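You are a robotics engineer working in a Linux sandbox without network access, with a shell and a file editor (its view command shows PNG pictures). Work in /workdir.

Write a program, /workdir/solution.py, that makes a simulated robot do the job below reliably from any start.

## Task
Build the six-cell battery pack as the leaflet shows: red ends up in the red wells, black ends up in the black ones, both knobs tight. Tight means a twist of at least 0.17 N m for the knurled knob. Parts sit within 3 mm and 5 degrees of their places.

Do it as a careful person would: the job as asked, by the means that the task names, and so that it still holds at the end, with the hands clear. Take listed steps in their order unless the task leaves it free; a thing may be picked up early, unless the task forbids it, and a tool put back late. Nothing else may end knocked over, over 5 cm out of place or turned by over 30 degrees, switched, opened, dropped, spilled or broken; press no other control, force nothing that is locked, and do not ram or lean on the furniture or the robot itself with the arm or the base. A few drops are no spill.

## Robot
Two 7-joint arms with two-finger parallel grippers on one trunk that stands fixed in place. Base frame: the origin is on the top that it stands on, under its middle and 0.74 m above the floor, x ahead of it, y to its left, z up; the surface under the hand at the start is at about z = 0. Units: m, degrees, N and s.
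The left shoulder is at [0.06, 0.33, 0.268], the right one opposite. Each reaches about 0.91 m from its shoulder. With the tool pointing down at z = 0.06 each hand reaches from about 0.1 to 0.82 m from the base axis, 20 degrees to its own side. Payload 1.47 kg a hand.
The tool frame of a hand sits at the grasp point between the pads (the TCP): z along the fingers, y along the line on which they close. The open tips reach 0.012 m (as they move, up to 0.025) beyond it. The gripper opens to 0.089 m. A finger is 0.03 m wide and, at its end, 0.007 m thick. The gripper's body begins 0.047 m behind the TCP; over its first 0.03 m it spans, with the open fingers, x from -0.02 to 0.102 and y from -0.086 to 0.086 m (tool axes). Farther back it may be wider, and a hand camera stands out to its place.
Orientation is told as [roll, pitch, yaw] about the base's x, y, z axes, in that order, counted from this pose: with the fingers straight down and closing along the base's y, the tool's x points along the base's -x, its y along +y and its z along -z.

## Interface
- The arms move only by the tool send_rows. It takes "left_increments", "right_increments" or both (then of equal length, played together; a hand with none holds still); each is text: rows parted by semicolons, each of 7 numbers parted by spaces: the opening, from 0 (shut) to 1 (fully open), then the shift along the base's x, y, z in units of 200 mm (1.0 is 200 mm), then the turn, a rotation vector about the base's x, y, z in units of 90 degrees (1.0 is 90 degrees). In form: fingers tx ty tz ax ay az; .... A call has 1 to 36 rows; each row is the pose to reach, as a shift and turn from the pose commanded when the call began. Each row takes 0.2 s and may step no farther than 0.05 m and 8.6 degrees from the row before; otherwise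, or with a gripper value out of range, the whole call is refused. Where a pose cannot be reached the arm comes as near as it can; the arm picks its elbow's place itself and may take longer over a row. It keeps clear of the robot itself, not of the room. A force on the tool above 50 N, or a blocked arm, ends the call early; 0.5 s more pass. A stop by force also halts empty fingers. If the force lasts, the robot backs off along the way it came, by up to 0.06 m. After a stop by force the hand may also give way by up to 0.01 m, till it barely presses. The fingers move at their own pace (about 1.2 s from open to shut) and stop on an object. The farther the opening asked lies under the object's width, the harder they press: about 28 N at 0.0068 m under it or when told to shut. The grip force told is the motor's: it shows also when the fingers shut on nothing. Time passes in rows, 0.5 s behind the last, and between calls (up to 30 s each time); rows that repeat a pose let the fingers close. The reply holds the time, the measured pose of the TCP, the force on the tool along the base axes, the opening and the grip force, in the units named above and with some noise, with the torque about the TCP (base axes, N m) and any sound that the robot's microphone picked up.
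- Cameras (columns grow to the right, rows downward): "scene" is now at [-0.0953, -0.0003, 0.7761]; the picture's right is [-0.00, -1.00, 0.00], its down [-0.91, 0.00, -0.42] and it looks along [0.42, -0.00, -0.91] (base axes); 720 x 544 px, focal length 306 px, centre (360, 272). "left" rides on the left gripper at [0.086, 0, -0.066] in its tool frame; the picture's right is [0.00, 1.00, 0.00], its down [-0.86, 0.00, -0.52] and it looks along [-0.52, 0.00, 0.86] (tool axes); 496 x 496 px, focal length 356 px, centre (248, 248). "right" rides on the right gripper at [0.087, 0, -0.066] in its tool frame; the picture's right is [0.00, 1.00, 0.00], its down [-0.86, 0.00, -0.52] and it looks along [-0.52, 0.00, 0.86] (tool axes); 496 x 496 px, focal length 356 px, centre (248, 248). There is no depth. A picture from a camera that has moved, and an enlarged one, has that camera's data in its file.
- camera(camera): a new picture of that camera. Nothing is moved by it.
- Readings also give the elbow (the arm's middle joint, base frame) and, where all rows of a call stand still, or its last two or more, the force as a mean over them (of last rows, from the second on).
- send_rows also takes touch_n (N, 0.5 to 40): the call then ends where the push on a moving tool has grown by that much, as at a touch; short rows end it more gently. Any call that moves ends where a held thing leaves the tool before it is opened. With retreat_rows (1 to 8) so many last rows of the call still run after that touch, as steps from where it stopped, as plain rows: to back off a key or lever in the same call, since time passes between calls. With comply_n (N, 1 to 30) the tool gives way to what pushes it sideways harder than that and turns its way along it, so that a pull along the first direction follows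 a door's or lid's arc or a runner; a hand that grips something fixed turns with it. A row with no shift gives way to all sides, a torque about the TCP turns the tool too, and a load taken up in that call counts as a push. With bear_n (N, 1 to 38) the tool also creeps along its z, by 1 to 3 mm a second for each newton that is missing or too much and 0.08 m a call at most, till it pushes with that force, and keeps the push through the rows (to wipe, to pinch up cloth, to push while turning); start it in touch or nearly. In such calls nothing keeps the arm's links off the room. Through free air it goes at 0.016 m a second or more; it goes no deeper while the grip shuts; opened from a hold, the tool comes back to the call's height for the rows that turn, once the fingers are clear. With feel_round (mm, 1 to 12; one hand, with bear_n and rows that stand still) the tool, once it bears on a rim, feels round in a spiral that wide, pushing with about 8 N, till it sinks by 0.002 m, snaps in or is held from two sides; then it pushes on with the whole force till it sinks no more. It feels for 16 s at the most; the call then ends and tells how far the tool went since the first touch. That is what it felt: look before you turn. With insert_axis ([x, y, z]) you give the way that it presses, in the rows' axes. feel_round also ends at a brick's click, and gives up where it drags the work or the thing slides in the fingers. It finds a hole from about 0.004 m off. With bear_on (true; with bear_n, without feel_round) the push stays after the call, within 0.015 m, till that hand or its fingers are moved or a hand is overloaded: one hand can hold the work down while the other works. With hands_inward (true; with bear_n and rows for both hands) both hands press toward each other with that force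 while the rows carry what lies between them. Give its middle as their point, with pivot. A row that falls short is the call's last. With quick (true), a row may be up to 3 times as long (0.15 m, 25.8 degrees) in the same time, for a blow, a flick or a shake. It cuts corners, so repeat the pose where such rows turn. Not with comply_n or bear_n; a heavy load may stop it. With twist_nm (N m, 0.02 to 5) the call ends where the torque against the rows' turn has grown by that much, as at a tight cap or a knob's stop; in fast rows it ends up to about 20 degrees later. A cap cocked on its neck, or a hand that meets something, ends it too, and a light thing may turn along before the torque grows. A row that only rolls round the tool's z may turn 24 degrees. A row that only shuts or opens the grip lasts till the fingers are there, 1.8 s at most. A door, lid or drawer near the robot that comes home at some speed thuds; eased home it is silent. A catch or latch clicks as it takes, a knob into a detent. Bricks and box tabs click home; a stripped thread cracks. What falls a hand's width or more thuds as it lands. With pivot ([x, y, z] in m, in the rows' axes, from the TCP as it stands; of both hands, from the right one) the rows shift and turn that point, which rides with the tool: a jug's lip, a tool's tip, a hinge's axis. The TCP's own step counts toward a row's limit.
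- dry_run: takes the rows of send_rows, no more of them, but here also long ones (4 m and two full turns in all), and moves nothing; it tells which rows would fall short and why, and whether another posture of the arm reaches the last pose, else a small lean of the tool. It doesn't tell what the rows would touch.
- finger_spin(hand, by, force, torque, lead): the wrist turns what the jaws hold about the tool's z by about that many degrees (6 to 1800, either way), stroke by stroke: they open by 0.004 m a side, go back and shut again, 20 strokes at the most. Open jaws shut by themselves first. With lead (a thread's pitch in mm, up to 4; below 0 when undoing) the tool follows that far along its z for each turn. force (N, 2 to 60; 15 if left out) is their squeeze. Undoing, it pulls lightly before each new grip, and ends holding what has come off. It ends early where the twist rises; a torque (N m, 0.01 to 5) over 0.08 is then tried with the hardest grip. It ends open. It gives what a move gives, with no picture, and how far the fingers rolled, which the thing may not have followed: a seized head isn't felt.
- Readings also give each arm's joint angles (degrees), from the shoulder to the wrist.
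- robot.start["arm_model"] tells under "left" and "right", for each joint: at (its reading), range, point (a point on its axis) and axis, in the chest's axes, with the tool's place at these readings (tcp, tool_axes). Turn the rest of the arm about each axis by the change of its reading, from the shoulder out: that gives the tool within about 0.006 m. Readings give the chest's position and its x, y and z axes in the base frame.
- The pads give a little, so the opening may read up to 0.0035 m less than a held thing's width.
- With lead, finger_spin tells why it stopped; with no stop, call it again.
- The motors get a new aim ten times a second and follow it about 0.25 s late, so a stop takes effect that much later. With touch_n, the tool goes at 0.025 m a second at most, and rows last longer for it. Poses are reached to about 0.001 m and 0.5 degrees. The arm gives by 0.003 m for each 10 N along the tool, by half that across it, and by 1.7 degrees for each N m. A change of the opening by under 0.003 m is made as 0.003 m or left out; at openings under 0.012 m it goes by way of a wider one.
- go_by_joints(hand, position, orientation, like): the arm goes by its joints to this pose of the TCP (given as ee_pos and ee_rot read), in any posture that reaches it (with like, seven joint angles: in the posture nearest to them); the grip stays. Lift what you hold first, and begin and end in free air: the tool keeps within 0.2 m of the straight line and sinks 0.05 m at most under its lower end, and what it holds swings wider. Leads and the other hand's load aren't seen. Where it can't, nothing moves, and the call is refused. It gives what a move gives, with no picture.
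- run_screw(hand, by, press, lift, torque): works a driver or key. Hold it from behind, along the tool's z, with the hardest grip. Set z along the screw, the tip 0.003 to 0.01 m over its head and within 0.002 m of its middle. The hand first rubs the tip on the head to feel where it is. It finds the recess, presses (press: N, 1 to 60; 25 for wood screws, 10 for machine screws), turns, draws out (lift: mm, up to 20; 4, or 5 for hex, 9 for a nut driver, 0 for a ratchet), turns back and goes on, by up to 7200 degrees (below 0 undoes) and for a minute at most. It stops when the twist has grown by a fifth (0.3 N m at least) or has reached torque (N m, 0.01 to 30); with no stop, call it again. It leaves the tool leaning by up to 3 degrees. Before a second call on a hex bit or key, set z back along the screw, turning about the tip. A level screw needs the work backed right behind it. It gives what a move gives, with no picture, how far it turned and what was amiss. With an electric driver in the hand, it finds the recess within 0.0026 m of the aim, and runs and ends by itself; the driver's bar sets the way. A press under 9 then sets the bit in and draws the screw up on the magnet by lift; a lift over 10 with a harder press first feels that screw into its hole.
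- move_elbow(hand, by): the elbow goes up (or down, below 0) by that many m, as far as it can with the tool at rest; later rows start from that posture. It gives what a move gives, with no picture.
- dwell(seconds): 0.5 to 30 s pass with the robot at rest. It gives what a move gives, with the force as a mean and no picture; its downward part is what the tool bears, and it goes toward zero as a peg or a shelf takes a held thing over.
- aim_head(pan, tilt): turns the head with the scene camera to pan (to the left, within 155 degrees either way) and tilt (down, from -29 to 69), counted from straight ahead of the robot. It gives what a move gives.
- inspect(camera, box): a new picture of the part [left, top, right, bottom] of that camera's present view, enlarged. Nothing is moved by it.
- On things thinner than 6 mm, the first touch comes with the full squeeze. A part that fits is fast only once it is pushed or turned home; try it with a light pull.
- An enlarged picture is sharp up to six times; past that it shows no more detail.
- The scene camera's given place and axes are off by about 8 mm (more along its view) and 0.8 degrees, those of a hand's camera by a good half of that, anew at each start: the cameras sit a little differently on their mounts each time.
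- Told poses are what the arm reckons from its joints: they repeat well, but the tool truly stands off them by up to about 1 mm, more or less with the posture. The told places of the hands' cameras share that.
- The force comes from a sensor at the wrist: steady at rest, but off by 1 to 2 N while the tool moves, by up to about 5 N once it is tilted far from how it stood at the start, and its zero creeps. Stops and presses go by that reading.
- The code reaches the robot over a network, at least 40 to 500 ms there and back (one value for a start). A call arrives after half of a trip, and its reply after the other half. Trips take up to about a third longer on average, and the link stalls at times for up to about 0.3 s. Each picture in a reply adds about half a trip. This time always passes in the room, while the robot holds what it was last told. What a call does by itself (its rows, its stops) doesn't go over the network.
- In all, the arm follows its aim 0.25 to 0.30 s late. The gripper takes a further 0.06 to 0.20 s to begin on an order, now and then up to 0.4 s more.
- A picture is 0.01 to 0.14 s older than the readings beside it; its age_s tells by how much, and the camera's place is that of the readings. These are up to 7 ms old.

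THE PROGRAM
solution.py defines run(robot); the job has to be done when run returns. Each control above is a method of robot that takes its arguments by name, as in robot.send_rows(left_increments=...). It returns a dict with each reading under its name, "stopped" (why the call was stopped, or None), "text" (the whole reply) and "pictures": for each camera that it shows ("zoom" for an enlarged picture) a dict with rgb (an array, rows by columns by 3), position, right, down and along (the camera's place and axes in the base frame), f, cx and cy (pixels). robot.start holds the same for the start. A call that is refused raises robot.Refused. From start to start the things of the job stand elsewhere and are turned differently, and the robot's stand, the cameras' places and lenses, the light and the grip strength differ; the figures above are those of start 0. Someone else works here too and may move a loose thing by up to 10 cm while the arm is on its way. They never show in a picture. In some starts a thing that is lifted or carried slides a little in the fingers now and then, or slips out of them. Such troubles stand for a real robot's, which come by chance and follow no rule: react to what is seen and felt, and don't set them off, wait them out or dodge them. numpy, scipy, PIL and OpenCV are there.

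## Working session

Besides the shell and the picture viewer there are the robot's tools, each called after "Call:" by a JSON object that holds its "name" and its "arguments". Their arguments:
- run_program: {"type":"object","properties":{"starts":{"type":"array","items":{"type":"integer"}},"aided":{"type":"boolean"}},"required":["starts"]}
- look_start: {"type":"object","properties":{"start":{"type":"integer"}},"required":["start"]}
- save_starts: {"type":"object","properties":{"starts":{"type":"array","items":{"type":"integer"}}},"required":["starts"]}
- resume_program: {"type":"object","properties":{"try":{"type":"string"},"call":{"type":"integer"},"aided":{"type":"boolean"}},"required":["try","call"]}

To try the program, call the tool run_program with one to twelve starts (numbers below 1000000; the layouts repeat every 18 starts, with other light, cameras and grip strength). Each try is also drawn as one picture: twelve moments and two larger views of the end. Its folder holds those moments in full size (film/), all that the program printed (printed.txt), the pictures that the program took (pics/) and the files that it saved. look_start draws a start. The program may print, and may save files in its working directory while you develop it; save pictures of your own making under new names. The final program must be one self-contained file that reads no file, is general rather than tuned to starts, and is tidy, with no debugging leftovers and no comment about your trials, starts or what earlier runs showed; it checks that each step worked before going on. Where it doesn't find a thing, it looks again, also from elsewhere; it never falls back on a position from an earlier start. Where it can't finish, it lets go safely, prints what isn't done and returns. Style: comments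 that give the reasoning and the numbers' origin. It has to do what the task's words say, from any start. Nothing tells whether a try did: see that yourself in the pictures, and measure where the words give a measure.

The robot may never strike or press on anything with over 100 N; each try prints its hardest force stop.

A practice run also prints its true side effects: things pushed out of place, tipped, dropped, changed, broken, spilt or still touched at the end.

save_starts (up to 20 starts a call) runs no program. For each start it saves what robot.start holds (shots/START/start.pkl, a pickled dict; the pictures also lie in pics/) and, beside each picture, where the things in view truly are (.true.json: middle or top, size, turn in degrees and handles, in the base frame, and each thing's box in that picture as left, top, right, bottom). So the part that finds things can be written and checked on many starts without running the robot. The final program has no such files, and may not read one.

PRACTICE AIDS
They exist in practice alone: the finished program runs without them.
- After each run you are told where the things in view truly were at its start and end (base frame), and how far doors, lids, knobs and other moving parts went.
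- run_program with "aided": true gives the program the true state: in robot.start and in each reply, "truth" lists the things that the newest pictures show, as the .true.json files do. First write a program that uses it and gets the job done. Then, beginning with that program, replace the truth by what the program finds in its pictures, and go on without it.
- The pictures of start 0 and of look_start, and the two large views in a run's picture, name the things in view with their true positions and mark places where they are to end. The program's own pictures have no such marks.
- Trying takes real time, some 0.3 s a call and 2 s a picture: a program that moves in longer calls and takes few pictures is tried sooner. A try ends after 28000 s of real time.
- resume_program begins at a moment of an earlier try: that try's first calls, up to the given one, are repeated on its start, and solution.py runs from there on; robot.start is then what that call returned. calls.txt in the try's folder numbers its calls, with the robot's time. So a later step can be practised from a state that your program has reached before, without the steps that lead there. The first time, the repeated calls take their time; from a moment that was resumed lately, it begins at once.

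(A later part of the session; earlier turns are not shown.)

```bash
cd /workdir; awk '$1>380 && $1<945' runs/023_start72/log.txt | grep -vE "^ *[0-9.]+ +\.[0-9]+ " | cut -c1-190 | awk '!/peck|press/ || ++n<9' | head -70
```

```text
 384.1 set down at d[0.5 0.5 2.2] r[-0.   0.2 -0.2]
 397.9 examined cell (351.8 -177.8 46.5|y-32.3 t0.0) 0.84 was (351.6 -179.0 49.3|y-30.2 t0.2)
 397.9 DIRECT cell r c5.4 w21 gap6 at[ 0.  0. 46.] lean+0/+0 yaw45 -> (258 -4 t0) lean+0/+0 yaw122
 401.5 confirm d[0.5 0.3 0.1] r[-0.   0.   0.2] 0.91
 409.5 held d[ 0.  -0.3 -0.2] r[ 0.5 -0.1 -0. ] 0.96 | loose d[ 0.5 -0.3 -0.8] r[ 0.5 -0.4 -0. ] 0.96
 416.3 held d[ 0.1 -0.  -0.2] r[ 0.2 -0.1  0. ] 0.96 | loose d[ 0.4 -0.  -0.6] r[ 0.2 -0.3  0. ] 0.96
 420.6 held d[ 0.2 -0.  -0.1] r[0.1 0.2 0. ] 0.75 | loose d[ 0.4 -0.  -0.4] r[ 0.1  0.2 -0. ] 0.76
 420.6 carrier d[1.9 0.7 0.1] r[ 0.   0.  -0.3] 0.37
 422.0 miss [0.7 0.1] d[ 0.6 -0.3 25.9] r[ 0.3 -0.1 -0.2]
 425.2 peck (0, 0, 0) short 12 left 14.4 d[ -0.2   0.4 -11.5] r[-0.   0.2  0. ]
 428.2 confirm d[ 0.3  0.2 -2.3] r[-0.  -0.5 -0.1] 0.05
 435.2 examined cell (261.6 -4.4 55.4|y2.7 t8.2) 0.69 was (258.6 -4.4 51.0|y45.0 t0.0)
 435.2 DIRECT cell r c6.8 w21 gap6 at[ 0.  0. 49.] lean-2/-7 yaw74 -> (258 -4 t0) lean+0/+0 yaw86
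 441.2 confirm d[0.1 0.4 0.1] r[-0.   0.  -0.1] 0.81
 447.3 TROUBLE the fingers did not close on the cell
 456.1 hole 1.01
 456.1 survey ce(261.6 -4.4 55.4|y2.7 t8.2) co(251.8 -130.2 22.8|y-90.0 t0.0) gr(371.9 0.6 19.0|y94.1 t0.0) ce(356.4 261.1 47.0|y1.5 t180.0) ce(356.4 201.0 46.9|y-1.7 t180.0) ce(286.2 165.9 
 474.3 examined cell (259.3 -5.4 56.9|y-1.1 t10.6) 0.59 was (261.6 -4.4 55.4|y2.7 t8.2)
 489.0 STAGE cell r c6.4 w21 gap6 at[-8. -0. 25.] lean-9/-2 yaw173 -> (351 -119 t0) lean-20/+0 yaw83
 499.3 confirm d[-0.8  0.6 -0. ] r[ 0.9 -1.  -0.8] 0.66
 508.4 held d[0.  0.1 0.2] r[-0.1 -1.2  0. ] 0.84 | loose d[-0.1  0.1  0.3] r[-0.1 -1.8  0. ] 0.93
 518.1 held d[-0.2 -0.   0.1] r[-0.1 -0.5  0. ] 0.92 | loose d[-0.4 -0.   0.2] r[-0.1 -0.6  0. ] 0.92
 524.5 set down at d[-0.1 -0.2  0.1] r[0.1 0.1 0.1]
 546.0 examined cell (351.0 -120.4 46.9|y-86.8 t0.0) 0.88 was (351.0 -119.6 47.2|y-89.9 t0.2)
 555.9 DIRECT cell r c5.3 w21 gap6 at[ 0.  0. 46.] lean+0/+0 yaw59 -> (258 -4 t0) lean+0/+0 yaw116
 562.8 confirm d[ 0.2  0.8 -0. ] r[-0.   0.   0.1] 0.92
 570.6 held d[ 0.1  0.  -0.2] r[ 0.  -0.1  0. ] 0.98 | loose d[ 0.4 -0.  -0.6] r[ 0.  -0.3  0. ] 0.98
 576.8 held d[ 0.1  0.  -0.2] r[-0.  -0.1  0. ] 0.93 | loose d[ 0.2  0.  -0.4] r[-0.  -0.2 -0. ] 0.95
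 581.1 held d[ 0.1 -0.  -0.1] r[0.1 0.  0. ] 0.74 | loose d[ 0.3 -0.  -0.3] r[ 0.1 -0.1  0. ] 0.73
 581.1 carrier d[-1.4  0.3  0.1] r[ 0.   0.  -0.4] 0.31
 584.5 miss [-0.2  0.4] d[-0.7 -0.1 25.9] r[ 0.3 -0.4  0.1]
 585.5 peck (0, 0, 0) short 12 left 25.4 d[-1.  -0.9 -0.5] r[0.1 0.  0.1]
 586.8 press [-0.6  0.4 -2.5] [21.  5.  1.]
 589.6 peck (0, 0, 0) short 12 left 15.3 d[ -1.6  -2.  -10.6] r[-0.4  0.2  0.1]
 591.0 press [-0.5 -2.  -2.4] [ 1. 10.  2.]
 592.2 peck (0, 0, 0) short 12 left 14.2 d[ -1.6  -1.7 -11.7] r[-0.4  0.2  0.1]
 595.4 confirm d[0.1 0.  4.8] r[-1.4  2.1  0. ] 0.11
 604.2 examined cell (259.0 -4.6 56.8|y-1.1 t8.2) 0.68 was (258.6 -4.4 51.0|y-30.0 t0.0)
 613.8 DIRECT cell l c8.2 w21 gap6 at[ 0.  0. 51.] lean+2/+7 yaw-104 -> (258 -4 t0) lean+0/+0 yaw-73
 623.3 confirm d[-0.3 -1.   0.2] r[-0.2  0.2  0.1] 0.71
 630.6 held d[0.3 0.1 0. ] r[-0.  -0.1  0. ] 0.50 | loose d[0.2 0.1 0.2] r[-0.1 -0.1  0. ] 0.51
 633.4 held d[-0.1  0.1  0.1] r[-0.2 -0.1 -0. ] 0.77 | loose d[-0.4  0.1  0.5] r[-0.3 -0.1 -0. ] 0.76
 638.6 held d[-0.1  0.1  0.1] r[-0.1  0.1 -0. ] 0.65 | loose d[-0.3  0.1  0.4] r[-0.1  0.2 -0. ] 0.64
 638.6 carrier d[-2.3  0.2 -0. ] r[ 0.   0.  -0.6] 0.51
 641.0 miss [-0.2 -0.4] d[ 0.1 -0.9 24.7] r[ 0.3  0.2 -0.1]
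 643.7 peck (0, 0, 0) short 12 left 17.0 d[-0.5 -0.2 -7.7] r[0.1 0.  0. ]
 645.0 press [-0.8 -0.1  3.3] [-10.  16.   0.]
 733.4 confirm d[-0.  -0.2  5.8] r[1.4 0.2 0. ] 0.54
 755.5 examined cell (258.4 -5.5 57.3|y-1.6 t0.0) 0.60 was (258.6 -4.6 56.8|y30.0 t1.4)
 767.2 DIRECT cell r c8.2 w21 gap3 at[ 0.  0. 53.] lean+0/+0 yaw135 -> (258 -4 t0) lean+0/+0 yaw106
 776.8 confirm d[-0.6  0.7 -0. ] r[-0.  0. -0.] 0.62
 782.8 held d[ 0.3 -0.2  0.1] r[-0.   0.1  0. ] 0.47 | loose d[ 0.5 -0.2  0.2] r[ 0.   0.7 -0. ] 0.48
 782.8 TROUBLE the cell does not sit in the fingers as it should
 825.7 hole 1.01
 825.7 survey co(251.9 -130.2 22.7|y-90.0 t0.0) gr(371.9 0.6 19.0|y94.2 t0.0) ce(356.4 261.1 47.1|y-0.6 t180.0) ce(356.5 201.0 46.9|y-1.8 t180.0) ce(352.5 -115.7 46.9|y-4.8 t0.0) ce(286.3 16
 839.5 examined cell (352.8 -115.4 46.8|y2.7 t0.0) 0.84 was (352.5 -115.7 46.9|y-4.8 t0.0)
 849.9 DIRECT cell r c5.3 w21 gap6 at[ 0.  0. 46.] lean+0/+0 yaw59 -> (258 -4 t0) lean+0/+0 yaw117
 856.7 confirm d[0.3 0.3 0.1] r[-0.  0.  0.] 0.92
 863.7 held d[-0.1 -0.1 -0.2] r[ 0.3 -0.1  0. ] 0.99 | loose d[ 0.2 -0.1 -0.6] r[ 0.3 -0.3 -0. ] 0.99
 869.9 held d[ 0.1 -0.  -0.2] r[ 0.1 -0.1 -0. ] 0.97 | loose d[ 0.3 -0.  -0.5] r[ 0.1 -0.3 -0. ] 0.97
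 875.1 held d[ 0.1  0.  -0.1] r[0.1 0.1 0. ] 0.66 | loose d[ 0.3 -0.  -0.2] r[0.1 0.1 0. ] 0.66
 875.1 carrier d[-1.6  0.1  0. ] r[0.  0.  0.6] 0.33
 878.3 miss [1. 1.] d[ 0.5  0.4 27.4] r[ 0.4 -0.3  0.1]
 939.1 TROUBLE the cell does not go in
```

```bash
cd /workdir; wc -l src/*.py; ls runs | tail -30; cat dev/sum.sh
```

```text
   113 src/10_geom.py
    65 src/20_chain.py
   257 src/30_vision.py
   106 src/40_shapes.py
    86 src/45_calib.py
   249 src/50_hand.py
   187 src/55_world.py
   222 src/60_find.py
   291 src/65_plan.py
   242 src/70_station.py
   249 src/75_handle.py
   207 src/80_job.py
  2274 total
020_start48
020_start51
020_start58
020_start61
020_start63
021_start25
021_start27
021_start39
021_start43
021_start45
021_start57
021_start61
021_start64
021_start65
021_start66
021_start67
021_start81
022_start0
023_start45
023_start64
023_start65
023_start68
023_start69
023_start70
023_start71
023_start72
023_start73
023_start74
023_start76
023_start81
#!/bin/bash
# summary of runs: dev/sum.sh 014
for d in /workdir/runs/$1_*; do L=$d/log.txt; echo "== $(basename $d): done $(grep -c ' DONE' $L) pecks $(grep -c ' peck' $L) stage $(grep -c ' STAGE' $L) $(tail -1 $L)"; grep -E "${2:-TROUBLE|CRASH|GAVE|ABORT|Error|dragged|PRINT N}" $L | cut -c1-${3:-170}; done
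```

```bash
cd /workdir; cat src/70_station.py
```

```text
# ---------------------------------------------------------------- moving about and looking

class Station:
    """The robot at its table: both hands, the head's camera, and what they have found."""

    def __init__(self, robot):
        self.readings = dict(robot.start)
        self.hands = [Hand(robot, side, self.readings) for side in ("left", "right")]
        self.world = None
        self.head_mount, self.head_white = np.eye(4), np.zeros(2)
        DEV.job = self  # DEV

    # -- moving

    def park(self, hand):
        try:
            if apart(hand.pose, hand.rest)[0] > 0.02:
                self.travel(hand, hand.rest)
        except OutOfReach:  # the arm has wound itself up
            with contextlib.suppress(OutOfReach):
                hand.rise(hand.rest[2, 3])
            hand.go_to_rest()
        if hand.askew > 15:
            with contextlib.suppress(Trouble):
                hand.go_to_rest()

    def make_way(self, hand):
        """Parks the other hand, and this one too if its arm has to be straightened."""
        for other in self.hands:
            if other is not hand or hand.askew > 50 and not hand.load:
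                self.park(other)

    def course(self, hand, start, joints, goal, openings, load):
        """Poses up, across and down to the goal, no higher than it takes for fingers and load to clear everything."""
        height = hand.rest[2, 3]
        if self.world is not None:
            solids, bodies = self.world.solids(), [(gripper(*(round(o, 2) for o in openings)), np.eye(4))]
            bodies += [(bulk(load.kind), load.pose)] if load else []
            # Someone may stand a cell anywhere meanwhile: stay over a standing cell's top in any case.
            sag = min((apply(at, cloud.points) @ T[2, :3]).min() for cloud, at in bodies for T in (start, goal))
            most = -np.inf
            for level in np.arange(min(BOARD + 82 * MM - sag, height), height + MM, 0.015):
                across = np.array(hand.route(start, joints, goal, level)[1])
                room = min(cloud.room(across @ at, solids).min() for cloud, at in bodies)
                if room > most + MM:
                    most, height = room, level
                if room > 10 * MM:
                    break
        return hand.route(start, joints, goal, height)

    def rehearse(self, hand, opening, legs):
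        """Has the robot try the legs, each a goal and a load, without moving; returns the first goal out of reach."""
        poses, joints = [hand.pose], hand.read("joint angles")
        for goal, load in legs:
            up, across, down = self.course(hand, poses[-1], joints, goal, [opening], load)
            # A dry run takes 36 rows, but long ones.
            poses += up[-1:] + across[::-(len(across) // 12 + 1)][::-1] + down[::-(len(down) // 4 + 1)][::-1]
            if not hand.reaches(poses[1:]):
                return goal
            joints = hand.chain.solve(goal)[0][0]
        return None

    def travel(self, hand, goal):
        if goal is not hand.rest:
            self.make_way(hand)
        up, across, down = self.course(hand, hand.pose, hand.read("joint angles"), goal, [hand.opening, hand.asked],
                                       hand.load)
        # Near the table the hand feels its way, which is slower.
        high = [T for T in down if T[2, 3] > CRUISE - MM and not hand.load]
        stop = hand.cruise(up + across + high) or hand.cruise(down[len(high):], touch_n=5)
        if stop:
            raise Trouble(f"the {hand.side} arm was stopped on its way: {stop}")

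    # -- looking

    def head_look(self, point=None, span=0.4):
        """A picture of the head's camera, enlarged round the point if one is given."""
        call = self.hands[0].call
        if point is None:
            view = self.head = View(call("camera", camera="scene")["pictures"]["scene"], self.head_mount)
        else:
            box = zoom_box(self.head, point, span)
            view = View(call("inspect", camera="scene", box=box)["pictures"]["zoom"], self.head_mount)
        view.white = self.head_white
        DEV.view("scene", view)  # DEV
        return view

    def vantage(self, part, span, hands, seen_from):
        """The hand and the pose for a clear look at the part, from another side than the earlier ones."""
        world = self.world
        poses = np.array([over(part.middle, yaw, slant, height) for yaw in range(0, 360, 30)
                          for slant in (15, 34) for height in (CRUISE, CRUISE + 0.06, CRUISE + 0.13)])
        eyes = (poses @ CAMERA)[:, :3, 3]
        marks = apply(part.pose, bulk(part.kind).points[::5])
        blockers = [(piece, inv(at), grow) for piece, at, grow in world.blockers(part, part.middle)]
        distance = np.linalg.norm(eyes - part.middle, axis=1)
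        cost = 8 * distance + 40 * np.maximum(0, span - 1.39 * distance)  # a picture spans 1.39 times its distance
        for k, eye in enumerate(eyes):
            hidden = [piece.hides(apply(back, eye), apply(back, marks), grow) for piece, back, grow in blockers]
            cost[k] += 8 * np.any(hidden, axis=0).mean()
            cost[k] += sum(max(0, 40 - angle(eye - part.middle, e - part.middle)) / 6 for e in seen_from)
        cost[gripper(OPEN).room(poses, world.solids()) < 10 * MM] = np.inf
        options = []
        for hand in hands:
            strain, q = hand.strain(poses, world)
            total = cost + strain + np.abs(q - hand.read("joint angles")).max(1) / 120
            options.append((total.min(), hand, poses[total.argmin()]))
        least, hand, goal = min(options, key=lambda option: option[0])
        if np.isinf(least):
            raise Trouble(f"no hand can look at the {part.kind.name}")
        return hand, goal

    def find_kit(self):
        """Finds the kit with the head's camera; returns the carrier's pose as that camera tells it."""
        for hand in self.hands:
            self.park(hand)
        for pan in (None, 0, 30, -30):
            if pan is not None:
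                self.hands[0].call("aim_head", pan=pan, tilt=62)
            board = find_board(self.head_look())
            if board is not None:
                carrier, score = find_carrier(self.head_look(board[:3, 3], 0.25), levelled(board, DECK))
                DEV.log("kit", DEV.P(board), DEV.P(carrier), score)  # DEV
                if score > 0.6:
                    self.world = World(levelled(carrier, DECK), [hand.chain.shoulder for hand in self.hands])
                    return carrier
        raise Trouble("the kit's board and carrier were not found")

    def true_hand(self, hand, first):
        """Finds how the hand's camera sits on its mount, from its own fingers and the carrier."""
        world, carrier_views, finger_views = self.world, [], []
        outward = heading(world.carrier[:3, 3] - hand.chain.shoulder)
        for yaw, height in ((80, 0.16), (0, 0.21), (-80, 0.16)):
            self.travel(hand, over(world.carrier[:3, 3], outward + yaw * hand.out, 28, height))
            carrier_views.append(hand.look(world.carrier[:3, 3], 0.17))
        # Over the light table the black fingers stand out best.
        self.park(hand)
        for opening, span in ((40 * MM, 0.1), (OPEN, 0.2)):
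            hand.fingers(opening)
            view = hand.look(hand.pose[:3, 3], span)
            view.fingers = []
            finger_views.append((view, finger_shape(hand.opening)))
        tries = [true_camera(pose(None, z * Z), world.carrier, finger_views, [], (9, 6, 4, 2.5, 1.5))
                 for z in (-9 * MM, 0, 9 * MM)]
        mount = max(tries, key=lambda t: t[2])[0]
        carrier_views[1].pose = carrier_views[1].told @ mount
        # The head's camera, not yet trued, may be 40 mm off.
        carrier = find_carrier(carrier_views[1], world.carrier, 3)[0]
        mount, carrier, score = true_camera(mount, carrier, finger_views, carrier_views, (5, 3, 2, 1.2, 0.8))
        DEV.log("mount", hand.side, mount[:3, 3] / MM, np.degrees(rotvec(mount[:3, :3])), DEV.P(carrier), score)  # DEV
        if first:
            world.board = world.carrier = levelled(carrier, DECK)
            self.red_wells = red_wells(carrier_views[1], carrier)
        if score < 0.72:  # one well off, four of the six still fit
            raise Trouble(f"the {hand.side} camera could not be trued")
        # Each arm's reckoning is off by a millimetre or so: count both from where the carrier stands.
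        hand.mount, hand.white = mount, white_of(carrier_views[1], carrier)
        hand.bias = hand.bias + world.carrier[:3, 3] - carrier[:3, 3]
        hand.offset[:3] += world.carrier[:3, 3] - carrier[:3, 3]

    def true_head(self, carrier):
        """Sets the head's camera right: it showed the carrier at that pose, and the hands have measured the true one."""
        board = self.world.board
        views = [self.head_look(apply(carrier, (x, 0.03, 0))) for x in (-0.17, 0.17)]
        # The board's long edges tell the camera's aim better than the small carrier does.
        seen, score = fit(BOARD_SHAPE + CARRIER, carrier, views, (8, 5, 3, 2, 1.5), (0.02, 0.02, 0.02, 1, 1, 2), 5)
        DEV.log("head", DEV.P(seen), score)  # DEV
        if score < 0.7:
            seen = carrier
        self.head_white = white_of(views[0], seen)
        self.head.pose = board @ inv(seen) @ self.head.pose
        self.head_mount = inv(self.head.told) @ self.head.pose

    def survey(self, span=0.44):
        """Finds the loose parts afresh with the head's camera, the arms out of its way."""
        for hand in self.hands:
            self.park(hand)
        world, known = self.world, self.world.loose
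        world.loose = [part for part in known if world.over_pack(part.middle)]  # too hidden to find again
        depth = world.board[0, 3] + 0.14  # from the robot to the leaflets
        for x in sorted(np.arange(-0.27, span, 0.27) if span < 0.5 else np.arange(-0.54, span, 0.27), key=abs):
            spot(self.head_look(np.append(depth / 2 + 0.03, apply(world.board, (x, 0, -0.02))[1:]), depth), world, span)
        # A part that is lacking now may just be hidden from the head.
        for part in known:
            if len(world.all(part.kind)) < part.kind.count and world.is_new(part, span):
                world.loose.append(part)
        DEV.log("survey", *[p.kind.name[:2] + DEV.P(p.pose) for p in world.loose])  # DEV

    def look_round(self, part, span, count=2):
        """Pictures of the part from different sides, by the hand that sees it best."""
        hands, views = self.hands, []
        for _ in range(count):
            hand, goal = self.vantage(part, span, hands, [view.eye for view in views])
            hands, hand.asked = [hand], OPEN
            self.travel(hand, goal)
            views.append(hand.look(part.middle, span))
        return views

    def rummage(self, kind, place):
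        """Looks from three sides for a part that is not yet known, within 0.12 m of the place."""
        world = self.world
        views = self.look_round(Part(kind, pose(None, (*place[:2], DECK))), 0.4, 3)
        part = seek(kind, [Sighting(view, world) for view in views], place, world)
        DEV.log("rummage", kind.name, place / MM, part and (DEV.P(part.pose), "%.2f" % part.score))  # DEV
        if part:
            world.loose.append(part)

    def search(self, kind):
        """Looks for a lacking part: with the head, with a hand where one was lost and all over, then farther out."""
        world = self.world
        places = apply(world.board, [(x, y, 0) for x in (0, -0.2, 0.2, -0.4, 0.4) for y in (0.08, -0.1)])
        looks = [functools.partial(self.rummage, kind, place) for place in (*world.missing[kind][:-3:-1], *places)]
        for look in (self.survey, *looks, functools.partial(self.survey, 0.8)):
            with contextlib.suppress(Trouble):
                look()
            if any(part.kind is kind for part in world.loose):
                return

    def examine(self, part):
        """Measures a part from two sides with a hand's camera; looks over its neighbours too."""
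        world, views = self.world, self.look_round(part, max(0.15, part.kind.size + 0.06))
        found = identify(part.kind, [Sighting(view, world, part) for view in views], part.middle, 0.018, world, part)
        if part in world.loose:
            world.loose.remove(part)
        if found is None:
            world.missing[part.kind].append(part.middle)
            raise Trouble(f"the {part.kind.name} is not where it was seen")
        DEV.log("examined", part.kind.name, DEV.P(found.pose), "%.2f" % found.score, "was", DEV.P(part.pose))  # DEV
        world.loose.append(found)
        for other in world.loose[:-1]:
            if all(view.inside(view.project(other.middle), 40) for view in views):
                better = identify(other.kind, [Sighting(view, world, other) for view in views], other.middle, 0.012,
                                  world, other)
                other.pose = (better or other).pose
        return found


def over(point, yaw, slant, height):
    """The upright tool pose at that height from which the camera sees the point `slant` degrees off plumb."""
    R = upright(yaw)
    back = (height - CAMERA[2, 3] - point[2]) * np.tan(np.radians(slant)) - CAMERA[0, 3]
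    return pose(R, (*(point + back * R[:, 0])[:2], height))
```

```bash
cd /workdir; cat src/75_handle.py; cat src/80_job.py
```

```text
# ---------------------------------------------------------------- taking and putting

CREEP = 0.005  # m/s: the arm stops 0.25 s late and gives 0.3 mm per N, so a touch at this speed ends 4 N harder
# Offsets at which a part that does not go in is tried again, the nearest first: mm along x and y, and degrees.
SEARCH = sorted(itertools.product(range(-2, 3), range(-2, 3), (0, -0.5, 0.5)),
                key=lambda s: np.hypot(s[0], s[1]) + 2.4 * abs(s[2]))
TIGHT, TIGHT_ENOUGH = 0.25, 0.2  # N m: the task asks for 0.17, and the wrist's sensor is off by a few hundredths
LEAD = 0.8 * MM  # M5
ON_PACK = (4, 3, 2, 1), (0.5 * MM, 0.5 * MM, 5 * MM, 2, 2, 2)  # for confirm(): wells and studs fix all but the height


class Handler(Station):
    """Takes parts, measures them in the fingers, and puts them down."""

    def __init__(self, robot):
        super().__init__(robot)
        self.pushed = []  # where a part lay, and which way it was pushed

    def confirm(self, hand, part, reaches, firm):
        """The part where one more picture shows it, close to where it should be; None if it is not there."""
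        view = hand.look(part.middle, part.kind.size + 0.05)
        view.blockers = self.world.blockers(part, part.middle)
        T, score = fit(part.kind.shape, part.pose, [view], reaches, firm)
        DEV.log("confirm", DEV.D(T, part.pose), "%.2f" % score)  # DEV
        return Part(part.kind, T, score) if score > SURE else None

    def pick(self, part, grip):
        hand, kind = grip.hand, part.kind
        hand.asked = grip.opening
        self.travel(hand, shifted(part.pose @ grip.tool, grip.way_out))
        # A last look from here: the part may have been moved, and the arm errs here as it will at the grip.
        lean = 1e-3 if np.abs(part.pose[2, :3]).max() > 0.9999 else 1
        seen = self.confirm(hand, part, (3, 2, 1.2, 0.8), (3 * MM, 3 * MM, 0.3 * MM, lean, lean, 2))
        if seen is None or apart(seen.pose, part.pose)[0] > 4 * MM:
            raise Trouble(f"the {kind.name} has moved")
        goal = seen.pose @ grip.tool
        hand.settle(shifted(goal, grip.way_out))
        hover = hand.pose
        if not hand.feel(-grip.way_out, 0.015, 3.5):
            hand.settle(goal, tip_reach(grip.width) * Z, 0.02)
            hand.fingers(0)
        # The pads give by up to 3.5 mm.
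        if hand.asked or not -4.5 * MM < hand.opening - grip.width < 2 * MM:
            hand.fingers(grip.opening)
            hand.go(hover, 0.04)
            hand.missed.append(goal)
            raise Trouble(f"the fingers did not close on the {kind.name}")
        self.world.loose.remove(part)
        # Closing has drawn the part to the middle and squared it to the pads.
        held = inv(hand.pose) @ seen.pose
        R = swing(held[:3, :3] @ grip.tool[:3, 1], Y) @ held[:3, :3]
        hand.load, hand.width = Part(kind, pose(R, held[:3, 3] * [1, 0, 1])), grip.width
        hand.shift(grip.way_out)
        self.weigh_up(hand)

    def weigh_up(self, hand):
        """Measures where the held part sits in the fingers, and whether it has slid since the last look."""
        load = hand.load
        view = hand.look(apply(hand.pose, load.middle), load.kind.size + 0.04).seen_from_tool()
        # The pads fix the part along their y, and about their x and z; it can only slide between them.
        T, score = fit(load.kind.shape, load.pose, [view], (1.5, 1, 0.7), (0.7 * MM, 0.2 * MM, 0.3 * MM, 0.3, 0.7, 0.3))
        tries = [fit(load.kind.shape, shifted(load.pose, view.down * by * MM), [view], (4, 3, 2, 1.2, 0.7),
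                     (1.5 * MM, 0.2 * MM, 3 * MM, 0.3, 6, 0.3)) for by in (0, 4, 8)]
        slid, better = max(tries, key=lambda t: t[1])
        DEV.held(load, T, score, slid, better)  # DEV
        if better > score + 0.1:
            T, score = slid, better
        if score < SURE or not hand.holds():
            raise Trouble(f"the {load.kind.name} does not sit in the fingers as it should")
        load.pose = T

    def let_go(self, hand, gap):
        """Opens the fingers by that much and draws them clear; returns the part, which is then a loose one."""
        part = Part(hand.load.kind, hand.pose @ hand.load.pose)
        hand.fingers(hand.width + gap)
        hand.load = None
        self.world.loose.append(part)
        hand.shift(way_clear(hand.pose[None], hand.width, part)[0], 0.03)
        return part

    def carry(self, hand, target, height):
        """Brings the held part to that height over the target, and sees how it sits in the fingers there."""
        self.travel(hand, shifted(target @ inv(hand.load.pose), height * Z))
        self.weigh_up(hand)

    def set_down(self, hand, target):
        """Lowers the held part at the target till it touches the board, and leaves it there."""
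        self.carry(hand, target, 15 * MM)
        hand.settle(shifted(target @ inv(hand.load.pose), 15 * MM * Z))
        hand.feel(-20 * MM * Z, CREEP, 2.5)
        DEV.log("set down at", DEV.D(hand.pose @ hand.load.pose, target))  # DEV
        self.let_go(hand, 2 * LET_GO)

    def put_aside(self, hand):
        """Gets rid of the held part after a trouble, when it may hang from the fingers otherwise than is thought."""
        held = Part(hand.load.kind, hand.pose @ hand.load.pose)
        if not self.world.on_stud(held):  # there its thread may have taken, and it would lift the pack
            grip, R = Grip(inv(hand.load.pose), hand.width, 0), held.pose[:3, :3]
            grip.hand = hand
            spots = (free_spot(held.kind, turned, grip, self.world) for turned in (squared(R), R))
            goal = next((target @ grip.tool for cost, target in spots if np.isfinite(cost)), None)
            if goal is None:
                raise Trouble(f"there is no room to set the {held.kind.name} down")
            high = CRUISE + 0.06  # room for a plate that hangs by its end
            hand.rise(high)
            self.travel(hand, pose(goal[:3, :3], (*goal[:2, 3], high)))
            hand.feel((goal[2, 3] - 5 * MM - high) * Z, CREEP, 2.5)
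        self.let_go(hand, 2 * LET_GO)

    def sight_pack(self, hand):
        """The carrier's pose as this arm, in this posture, reckons it."""
        world = self.world
        view = hand.look(world.carrier[:3, 3] + (world.top - DECK) / 2 * Z, 0.17)
        view.blockers = world.blockers(CARRIER, world.carrier[:3, 3]) + view.held
        T, score = fit(CARRIER, world.carrier, [view], (2.5, 1.5, 1, 0.7), (2 * MM, 2 * MM, 0.3 * MM, 0.01, 0.01, 1))
        DEV.log("carrier", DEV.D(T, world.carrier), "%.2f" % score)  # DEV
        return T if score > SURE else world.carrier

    def line_up(self, hand, seat, target):
        """Brings the held part to 3 mm over the mouth of its seat; returns the tool's pose with the part seated."""
        world, kind, load = self.world, seat.kind, hand.load
        entry = max(seat.mouth, world.top - target[2, 3] + kind.half[2] if kind is CELL else 0)
        end = -seat.up * kind.half[2] * Z  # the end that goes in first
        self.carry(hand, target, entry + 10 * MM)
        if entry > seat.mouth + 10 * MM:  # it passes between other cells, 4 mm from each
            hand.settle(shifted(target @ inv(load.pose), (entry + 5 * MM) * Z), apply(load.pose, end))
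            if hand.feel((seat.mouth + 3 * MM - entry) * Z, 0.02, 3.5):
                raise Trouble(f"the {kind.name} met something above its place")
            self.weigh_up(hand)
        goal = self.sight_pack(hand) @ inv(world.carrier) @ target @ inv(load.pose)
        hand.settle(shifted(goal, (seat.mouth + 3 * MM) * Z), apply(load.pose, end), 0.02)
        DEV.log("miss", (apply(hand.pose @ load.pose, end) - apply(goal @ load.pose, end))[:2] / MM, DEV.D(hand.pose, goal))  # DEV
        return goal

    def insert(self, hand, seat, target):
        """Lowers the held part into its seat, as far as the fingers have room; feels for the way where it catches."""
        goal = self.line_up(hand, seat, target)
        short = release_height(seat.kind, (target @ inv(hand.load.pose))[None], hand.width, self.world.solids())[0][0]
        first, free = hand.pose, hand.force
        at, untried = SEARCH[0], [s for s in SEARCH[1:] if not (seat.kind.round and s[2])]
        for _ in range(24):
            hand.feel((goal[2, 3] + (short or -3 * MM) - hand.pose[2, 3]) * Z, CREEP)
            DEV.log("peck", at, "short %d left %.1f" % (short / MM, (hand.pose[2, 3] - goal[2, 3]) / MM), DEV.D(hand.pose, first))  # DEV
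            if hand.pose[2, 3] - goal[2, 3] < short + min(2.5 * MM, seat.mouth / 2):
                return
            # Press with about 6 N: a chamfer then leads the part in, or at least tells which way to go.
            hand.shift(-2 * MM * Z, CREEP)
            push = hand.force - free
            DEV.log("press", push, np.array(hand.read("moment")) * 100)  # DEV
            if push[2] > 2.5:
                hint = (*np.add(at[:2], np.round(unit(push[:2]))), at[2])
                at = untried.pop(untried.index(hint) if np.hypot(*push[:2]) > 0.8 and hint in untried else 0)
                hand.shift(4 * MM * Z, 0.02)
                hand.go(pose(turn(Z, at[2]) @ first[:3, :3], (*first[:2, 3] + np.array(at[:2]) * MM, hand.pose[2, 3])))
        raise Trouble(f"the {seat.kind.name} does not go in")

    def start_thread(self, hand, seat, target):
        """Sets the held knob on its stud and turns it till a light pull shows that the thread has taken."""
        self.line_up(hand, seat, target)
        first = hand.pose
        for at in [s for s in SEARCH if not s[2]][:9]:
            hand.settle(shifted(first, np.array(at) * MM), speed=0.02)
            above, free = hand.pose, hand.force
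            if not hand.feel(-8 * MM * Z, CREEP):
                raise Trouble("the knob missed its stud")
            hand.shift(-1 * MM * Z, CREEP)
            DEV.log("stud", at, DEV.D(hand.pose @ hand.load.pose, target), hand.force - free)  # DEV
            angles = np.arange(7, min(300, hand.chain.wind(hand.read("joint angles")[6]) - 15), 7)
            turns = [hand.load.pose @ pose(turn(Z, -a)) @ inv(hand.load.pose) for a in angles]
            if hand.play([hand.pose @ T for T in turns]):
                raise Trouble("the knob jams on its stud")
            DEV.log("turned", angles[-1], hand.force - free)  # DEV
            # Each millimetre pulls with about 3 N more; twice that would lift the pack's end.
            for _ in range(5):
                hand.shift(MM * Z, CREEP)
                DEV.log("pull", free[2] - hand.force[2])  # DEV
                if free[2] - hand.force[2] > 2:
                    hand.shift(-MM * Z, CREEP)
                    return
            hand.play([above @ T for T in turns[::-1]])
        raise Trouble("the knob's thread does not take")

    def screw_on(self, hand, seat, target):
        """Screws the held knob onto its stud; returns it as a loose part, still to be checked."""
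        self.start_thread(hand, seat, target)
        knob, hand.load = Part(KNOB, hand.pose @ hand.load.pose), None
        self.world.loose.append(knob)
        self.run_down(hand, knob.middle)
        hand.shift(20 * MM * Z)
        return knob

    def run_down(self, hand, axis):
        """Spins the knob between the fingers till it is tight; `axis` is a point on its stud."""
        slips = []
        for _ in range(10):  # it has six turns to go
            stop = hand.call("finger_spin", hand=hand.side, by=720, force=20, torque=TIGHT, lead=LEAD / MM)["stopped"]
            hand.asked = hand.opening
            if stop:
                # Weak fingers slip round the knob before TIGHT is reached; the reply tells at what twist.
                slips += [float(twist) for twist in re.findall(r"about (\d+\.\d+) N m", stop)]
                if "rose to the torque" in stop or len(slips) > 1 and max(slips) >= TIGHT_ENOUGH:
                    return
                if not 0 < len(slips) < 3:
                    raise Trouble(f"the knob could not be turned: {stop}")
            # The strokes leave the tool leaning by a degree or so.
            hand.settle(pose(upright(heading(hand.pose[:3, 0])), (*axis[:2], hand.pose[2, 3])), speed=0.02)
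        raise Trouble("the knob does not get tight")

    def tighten(self, knob):
        """Takes a knob that is already on its stud and runs it down."""
        world = self.world
        plans = takeable(grips(knob, 1, True), knob, self.hands, world)
        if not plans:
            raise Trouble("the knob on the stud cannot be reached")
        grip = plans[0]
        hand, hand.asked = grip.hand, grip.opening
        self.travel(hand, shifted(knob.pose @ grip.tool, grip.way_out))
        seen = self.confirm(hand, knob, *ON_PACK)
        if seen is None:
            raise Trouble("the knob is not on its stud")
        hand.settle(shifted(levelled(seen.pose, seen.middle[2]) @ grip.tool, grip.way_out))
        if hand.feel(-grip.way_out, 0.015, 3.5):
            raise Trouble("a finger met something beside the knob")
        self.run_down(hand, seen.middle)
        hand.shift(grip.way_out)

    def nudge(self, part):
        """Pushes a part that the fingers cannot get round; a push that did not move it is not tried twice."""
        for hand, tool, slide in pushes(part, self.hands, self.world)[:150]:
            push = np.append(part.middle, 20 * MM * unit(slide))
            if any(np.linalg.norm(push - done) < 8 * MM for done in self.pushed) or alike(tool[None], hand.missed):
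                continue
            self.make_way(hand)
            if self.rehearse(hand, 0, [(tool, None), (shifted(tool, slide), None)]) is None:
                break
            hand.missed.append(tool)
        else:
            self.pushed.clear()
            raise Trouble(f"the {part.kind.name} cannot be taken where it lies")
        self.pushed.append(push)
        hand.asked = 0
        self.travel(hand, shifted(tool, 20 * MM * Z))
        hand.settle(shifted(tool, 20 * MM * Z))
        if not hand.feel(-20 * MM * Z, CREEP):
            hand.feel(slide, 0.01, 10)
            DEV.log("nudged", slide / MM, hand.force)  # DEV
            hand.shift(-3 * MM * unit(slide))
        hand.shift(25 * MM * Z)
        self.survey()
# ---------------------------------------------------------------- the job

class Job(Handler):
    """Builds the pack step by step, checks each part, and starts afresh from a look after any trouble."""

    def __init__(self, robot):
        super().__init__(robot)
        self.steps = []
        self.tight = False
        self.in_work = None  # the part last chosen
        self.vexing = []     # places where a part gave trouble; others are tried first

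    def leaflet(self):
        """The leaflet's steps in its order, each a list of seats. Heights in mm over the carrier's top face."""
        cells = [[Seat(f"the cell in well {k + 1}", CELL, WELLS[k], 13, 22, flip=not red)
                  for k in range(6) if self.red_wells[k] == red] for red in (True, False)]
        return cells + [[Seat("the grid", GRID, (0, 0), 44.5, 38)],
                        [Seat(f"bridge {k + 1}", BRIDGE, ((k - 1) * PITCH, 0), 54.5, 3) for k in range(3)],
                        [Seat("the cover", COVER, (0, 0), 65.5, 15)],
                        [Seat(f"knob {k + 1}", KNOB, POSTS[k], 77, 5) for k in range(2)]]

    def choose(self, seat):
        """The loose part to see to next: one on or by the pack, else the one that lies most as the seat wants it."""
        world = self.world
        if not any(part.kind is seat.kind for part in world.loose):
            self.search(seat.kind)
        parts = [part for part in world.loose if part.kind is seat.kind]
        if not parts:
            raise Trouble(f"no {seat.kind.name} was found")
        return max(parts, key=lambda part: 9 * world.over_pack(part.middle, 0.03) + seat.up * part.pose[2, 2]
                   - 0.5 * sum(np.linalg.norm(part.middle - place) < 0.02 for place in self.vexing))

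    def in_reach(self, plans, part):
        """The first of the planned grips that the robot itself says it can carry out."""
        known = {hand: len(hand.missed) for hand in self.hands}
        for grip in plans:
            hand, stops = grip.hand, np.array([part.pose @ grip.tool, grip.target @ grip.tool])
            if not alike(stops, hand.missed[known[hand]:]).any():
                self.make_way(hand)
                miss = self.rehearse(hand, grip.opening, zip(stops, (None, Part(part.kind, inv(grip.tool)))))
                if miss is None:
                    return grip
                hand.missed.append(miss)
        return None

    def accept(self, part, seats):
        """Counts the part as built in if it sits in one of the seats."""
        for seat in seats:
            if seat.holds(part, self.world.carrier):
                self.world.loose.remove(part)
                self.world.built.append(part)
                seat.part = part
                for hand in self.hands:
                    hand.missed.clear()
                DEV.log("DONE", seat.name, DEV.P(inv(self.world.carrier) @ part.pose))  # DEV
                return True
        return False

    def advance(self, seats):
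        """Moves one part: into the first of these empty seats, or to where it can be taken for that."""
        world, seat = self.world, seats[0]
        self.in_work = self.choose(seat)
        part = self.examine(self.in_work)
        if self.accept(part, seats):
            return
        if world.on_stud(part):
            self.tighten(part)
            return
        grip = self.in_reach(straight_in(part, seat, self.hands, world), part)
        if grip is None:
            self.stage(part, seat)
            return
        DEV.log("DIRECT", DEV.G(grip, part))  # DEV
        hand = grip.hand
        self.pick(part, grip)
        if seat.kind is KNOB:
            part = self.screw_on(hand, seat, grip.target)
        else:
            self.insert(hand, seat, grip.target)
            part = self.let_go(hand, LET_GO)
        part.pose = grip.target
        seen = self.confirm(hand, part, *ON_PACK)
        if seen:
            part.pose = seen.pose
            self.accept(part, seats)

    def stage(self, part, seat):
        """Sets a part that cannot go straight in down on the board, better turned or with more room round it."""
        # As a last resort the hand feels its way down where a leaflet may stand.
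        plans = (by_way_of_board(part, seat, self.hands, self.world, leeway) for leeway in (0, LEEWAY))
        grip = self.in_reach(itertools.chain.from_iterable(plans), part)
        if grip is None:
            # What an arm reaches depends on the posture it comes from, so next time every grip gets a new chance.
            for hand in self.hands:
                hand.missed.clear()
            self.nudge(part)
            return
        DEV.log("STAGE", DEV.G(grip, part))  # DEV
        self.pick(part, grip)
        self.set_down(grip.hand, grip.target)

    def review(self, seats):
        """Looks at the pack from two sides; a part that is not in its seat counts as a loose one again."""
        world = self.world
        views = self.look_round(Part(GRID, shifted(world.carrier, (world.top - DECK) * Z)), 0.17)
        for seat in [seat for seat in seats if seat.part]:
            part = seat.part
            for view in views:
                view.blockers = world.blockers(part, part.middle)
            part.pose, score = fit(part.kind.shape, part.pose, views, (3, 2, 1.5, 1), (3 * MM,) * 3 + (3,) * 3)
            DEV.log("review", seat.name, DEV.P(inv(world.carrier) @ part.pose), "%.2f" % score)  # DEV
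            if score < SURE or not seat.holds(part, world.carrier):
                world.built.remove(part)
                world.loose.append(part)
                seat.part = None

    def free_hands(self):
        """Sets down what a hand still holds."""
        for hand in self.hands:
            if hand.holds():
                try:
                    self.put_aside(hand)
                except OutOfReach:
                    self.park(hand)
                    self.put_aside(hand)
            hand.load = None

    def recover(self):
        """Frees the hands after a trouble, looks for what has fallen, and looks over the table again."""
        if self.in_work:
            self.vexing.append(self.in_work.middle)
        fallen = [(hand.load.kind, hand.pose[:3, 3]) for hand in self.hands if hand.load and not hand.holds()]
        self.free_hands()
        for kind, place in fallen:
            self.world.missing[kind].append(place)
            self.rummage(kind, place)
        self.survey()

    def do_step(self, step):
        upset = False
        self.survey()
        # A part may take a push, two turns by way of the board and its insertion; the rest is for troubles.
        for _ in range(6 * len(step) + 12):
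            seats = [seat for seat in step if seat.part is None]
            try:
                if upset:
                    self.recover()
                    upset = False
                if seats:
                    self.advance(seats)
                    continue
                self.review(step)
                if all(seat.part for seat in step):
                    return
            except Trouble as trouble:
                print(f"Trying again: {trouble}.")
                DEV.trouble(trouble)  # DEV
                upset = True
        raise Trouble(f"a {step[0].kind.name} could not be put in")

    def build(self):
        carrier = retry(self.find_kit)
        for hand in self.hands:
            retry(self.true_hand, hand, hand is self.hands[0])
        retry(self.true_head, carrier)
        self.steps = self.leaflet()
        for step in self.steps:
            self.do_step(step)
        # Tightening one knob takes load off the other, so each is tried once more.
        for seat in self.steps[-1]:
            retry(self.tighten, seat.part)
        self.tight = True
        DEV.end(self)  # DEV

    def finish(self):
        """Leaves the hands empty and clear, and tells what is not done."""
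        for action in (self.free_hands, *(functools.partial(self.park, hand) for hand in self.hands)):
            try:
                retry(action)
            except Trouble as trouble:
                print(f"While clearing the hands: {trouble}.")
        missing = [seat.name for step in self.steps for seat in step if seat.part is None]
        if self.tight and not missing:
            print("The pack is built and both knobs are tight.")
        else:
            print("Not done:", ", ".join(missing) or ("the last check of the knobs" if self.steps else "the whole pack"))


def retry(action, *arguments):
    """Tries the action up to three times."""
    for _ in range(2):
        try:
            return action(*arguments)
        except Trouble as trouble:
            print(f"Trying again: {trouble}.")
            DEV.trouble(trouble)  # DEV
    return action(*arguments)


def run(robot):
    job = Job(robot)
    try:
        job.build()
    except Trouble as trouble:
        print(f"Stopped: {trouble}.")
        DEV.log("GAVE UP", trouble)  # DEV
    job.finish()
```

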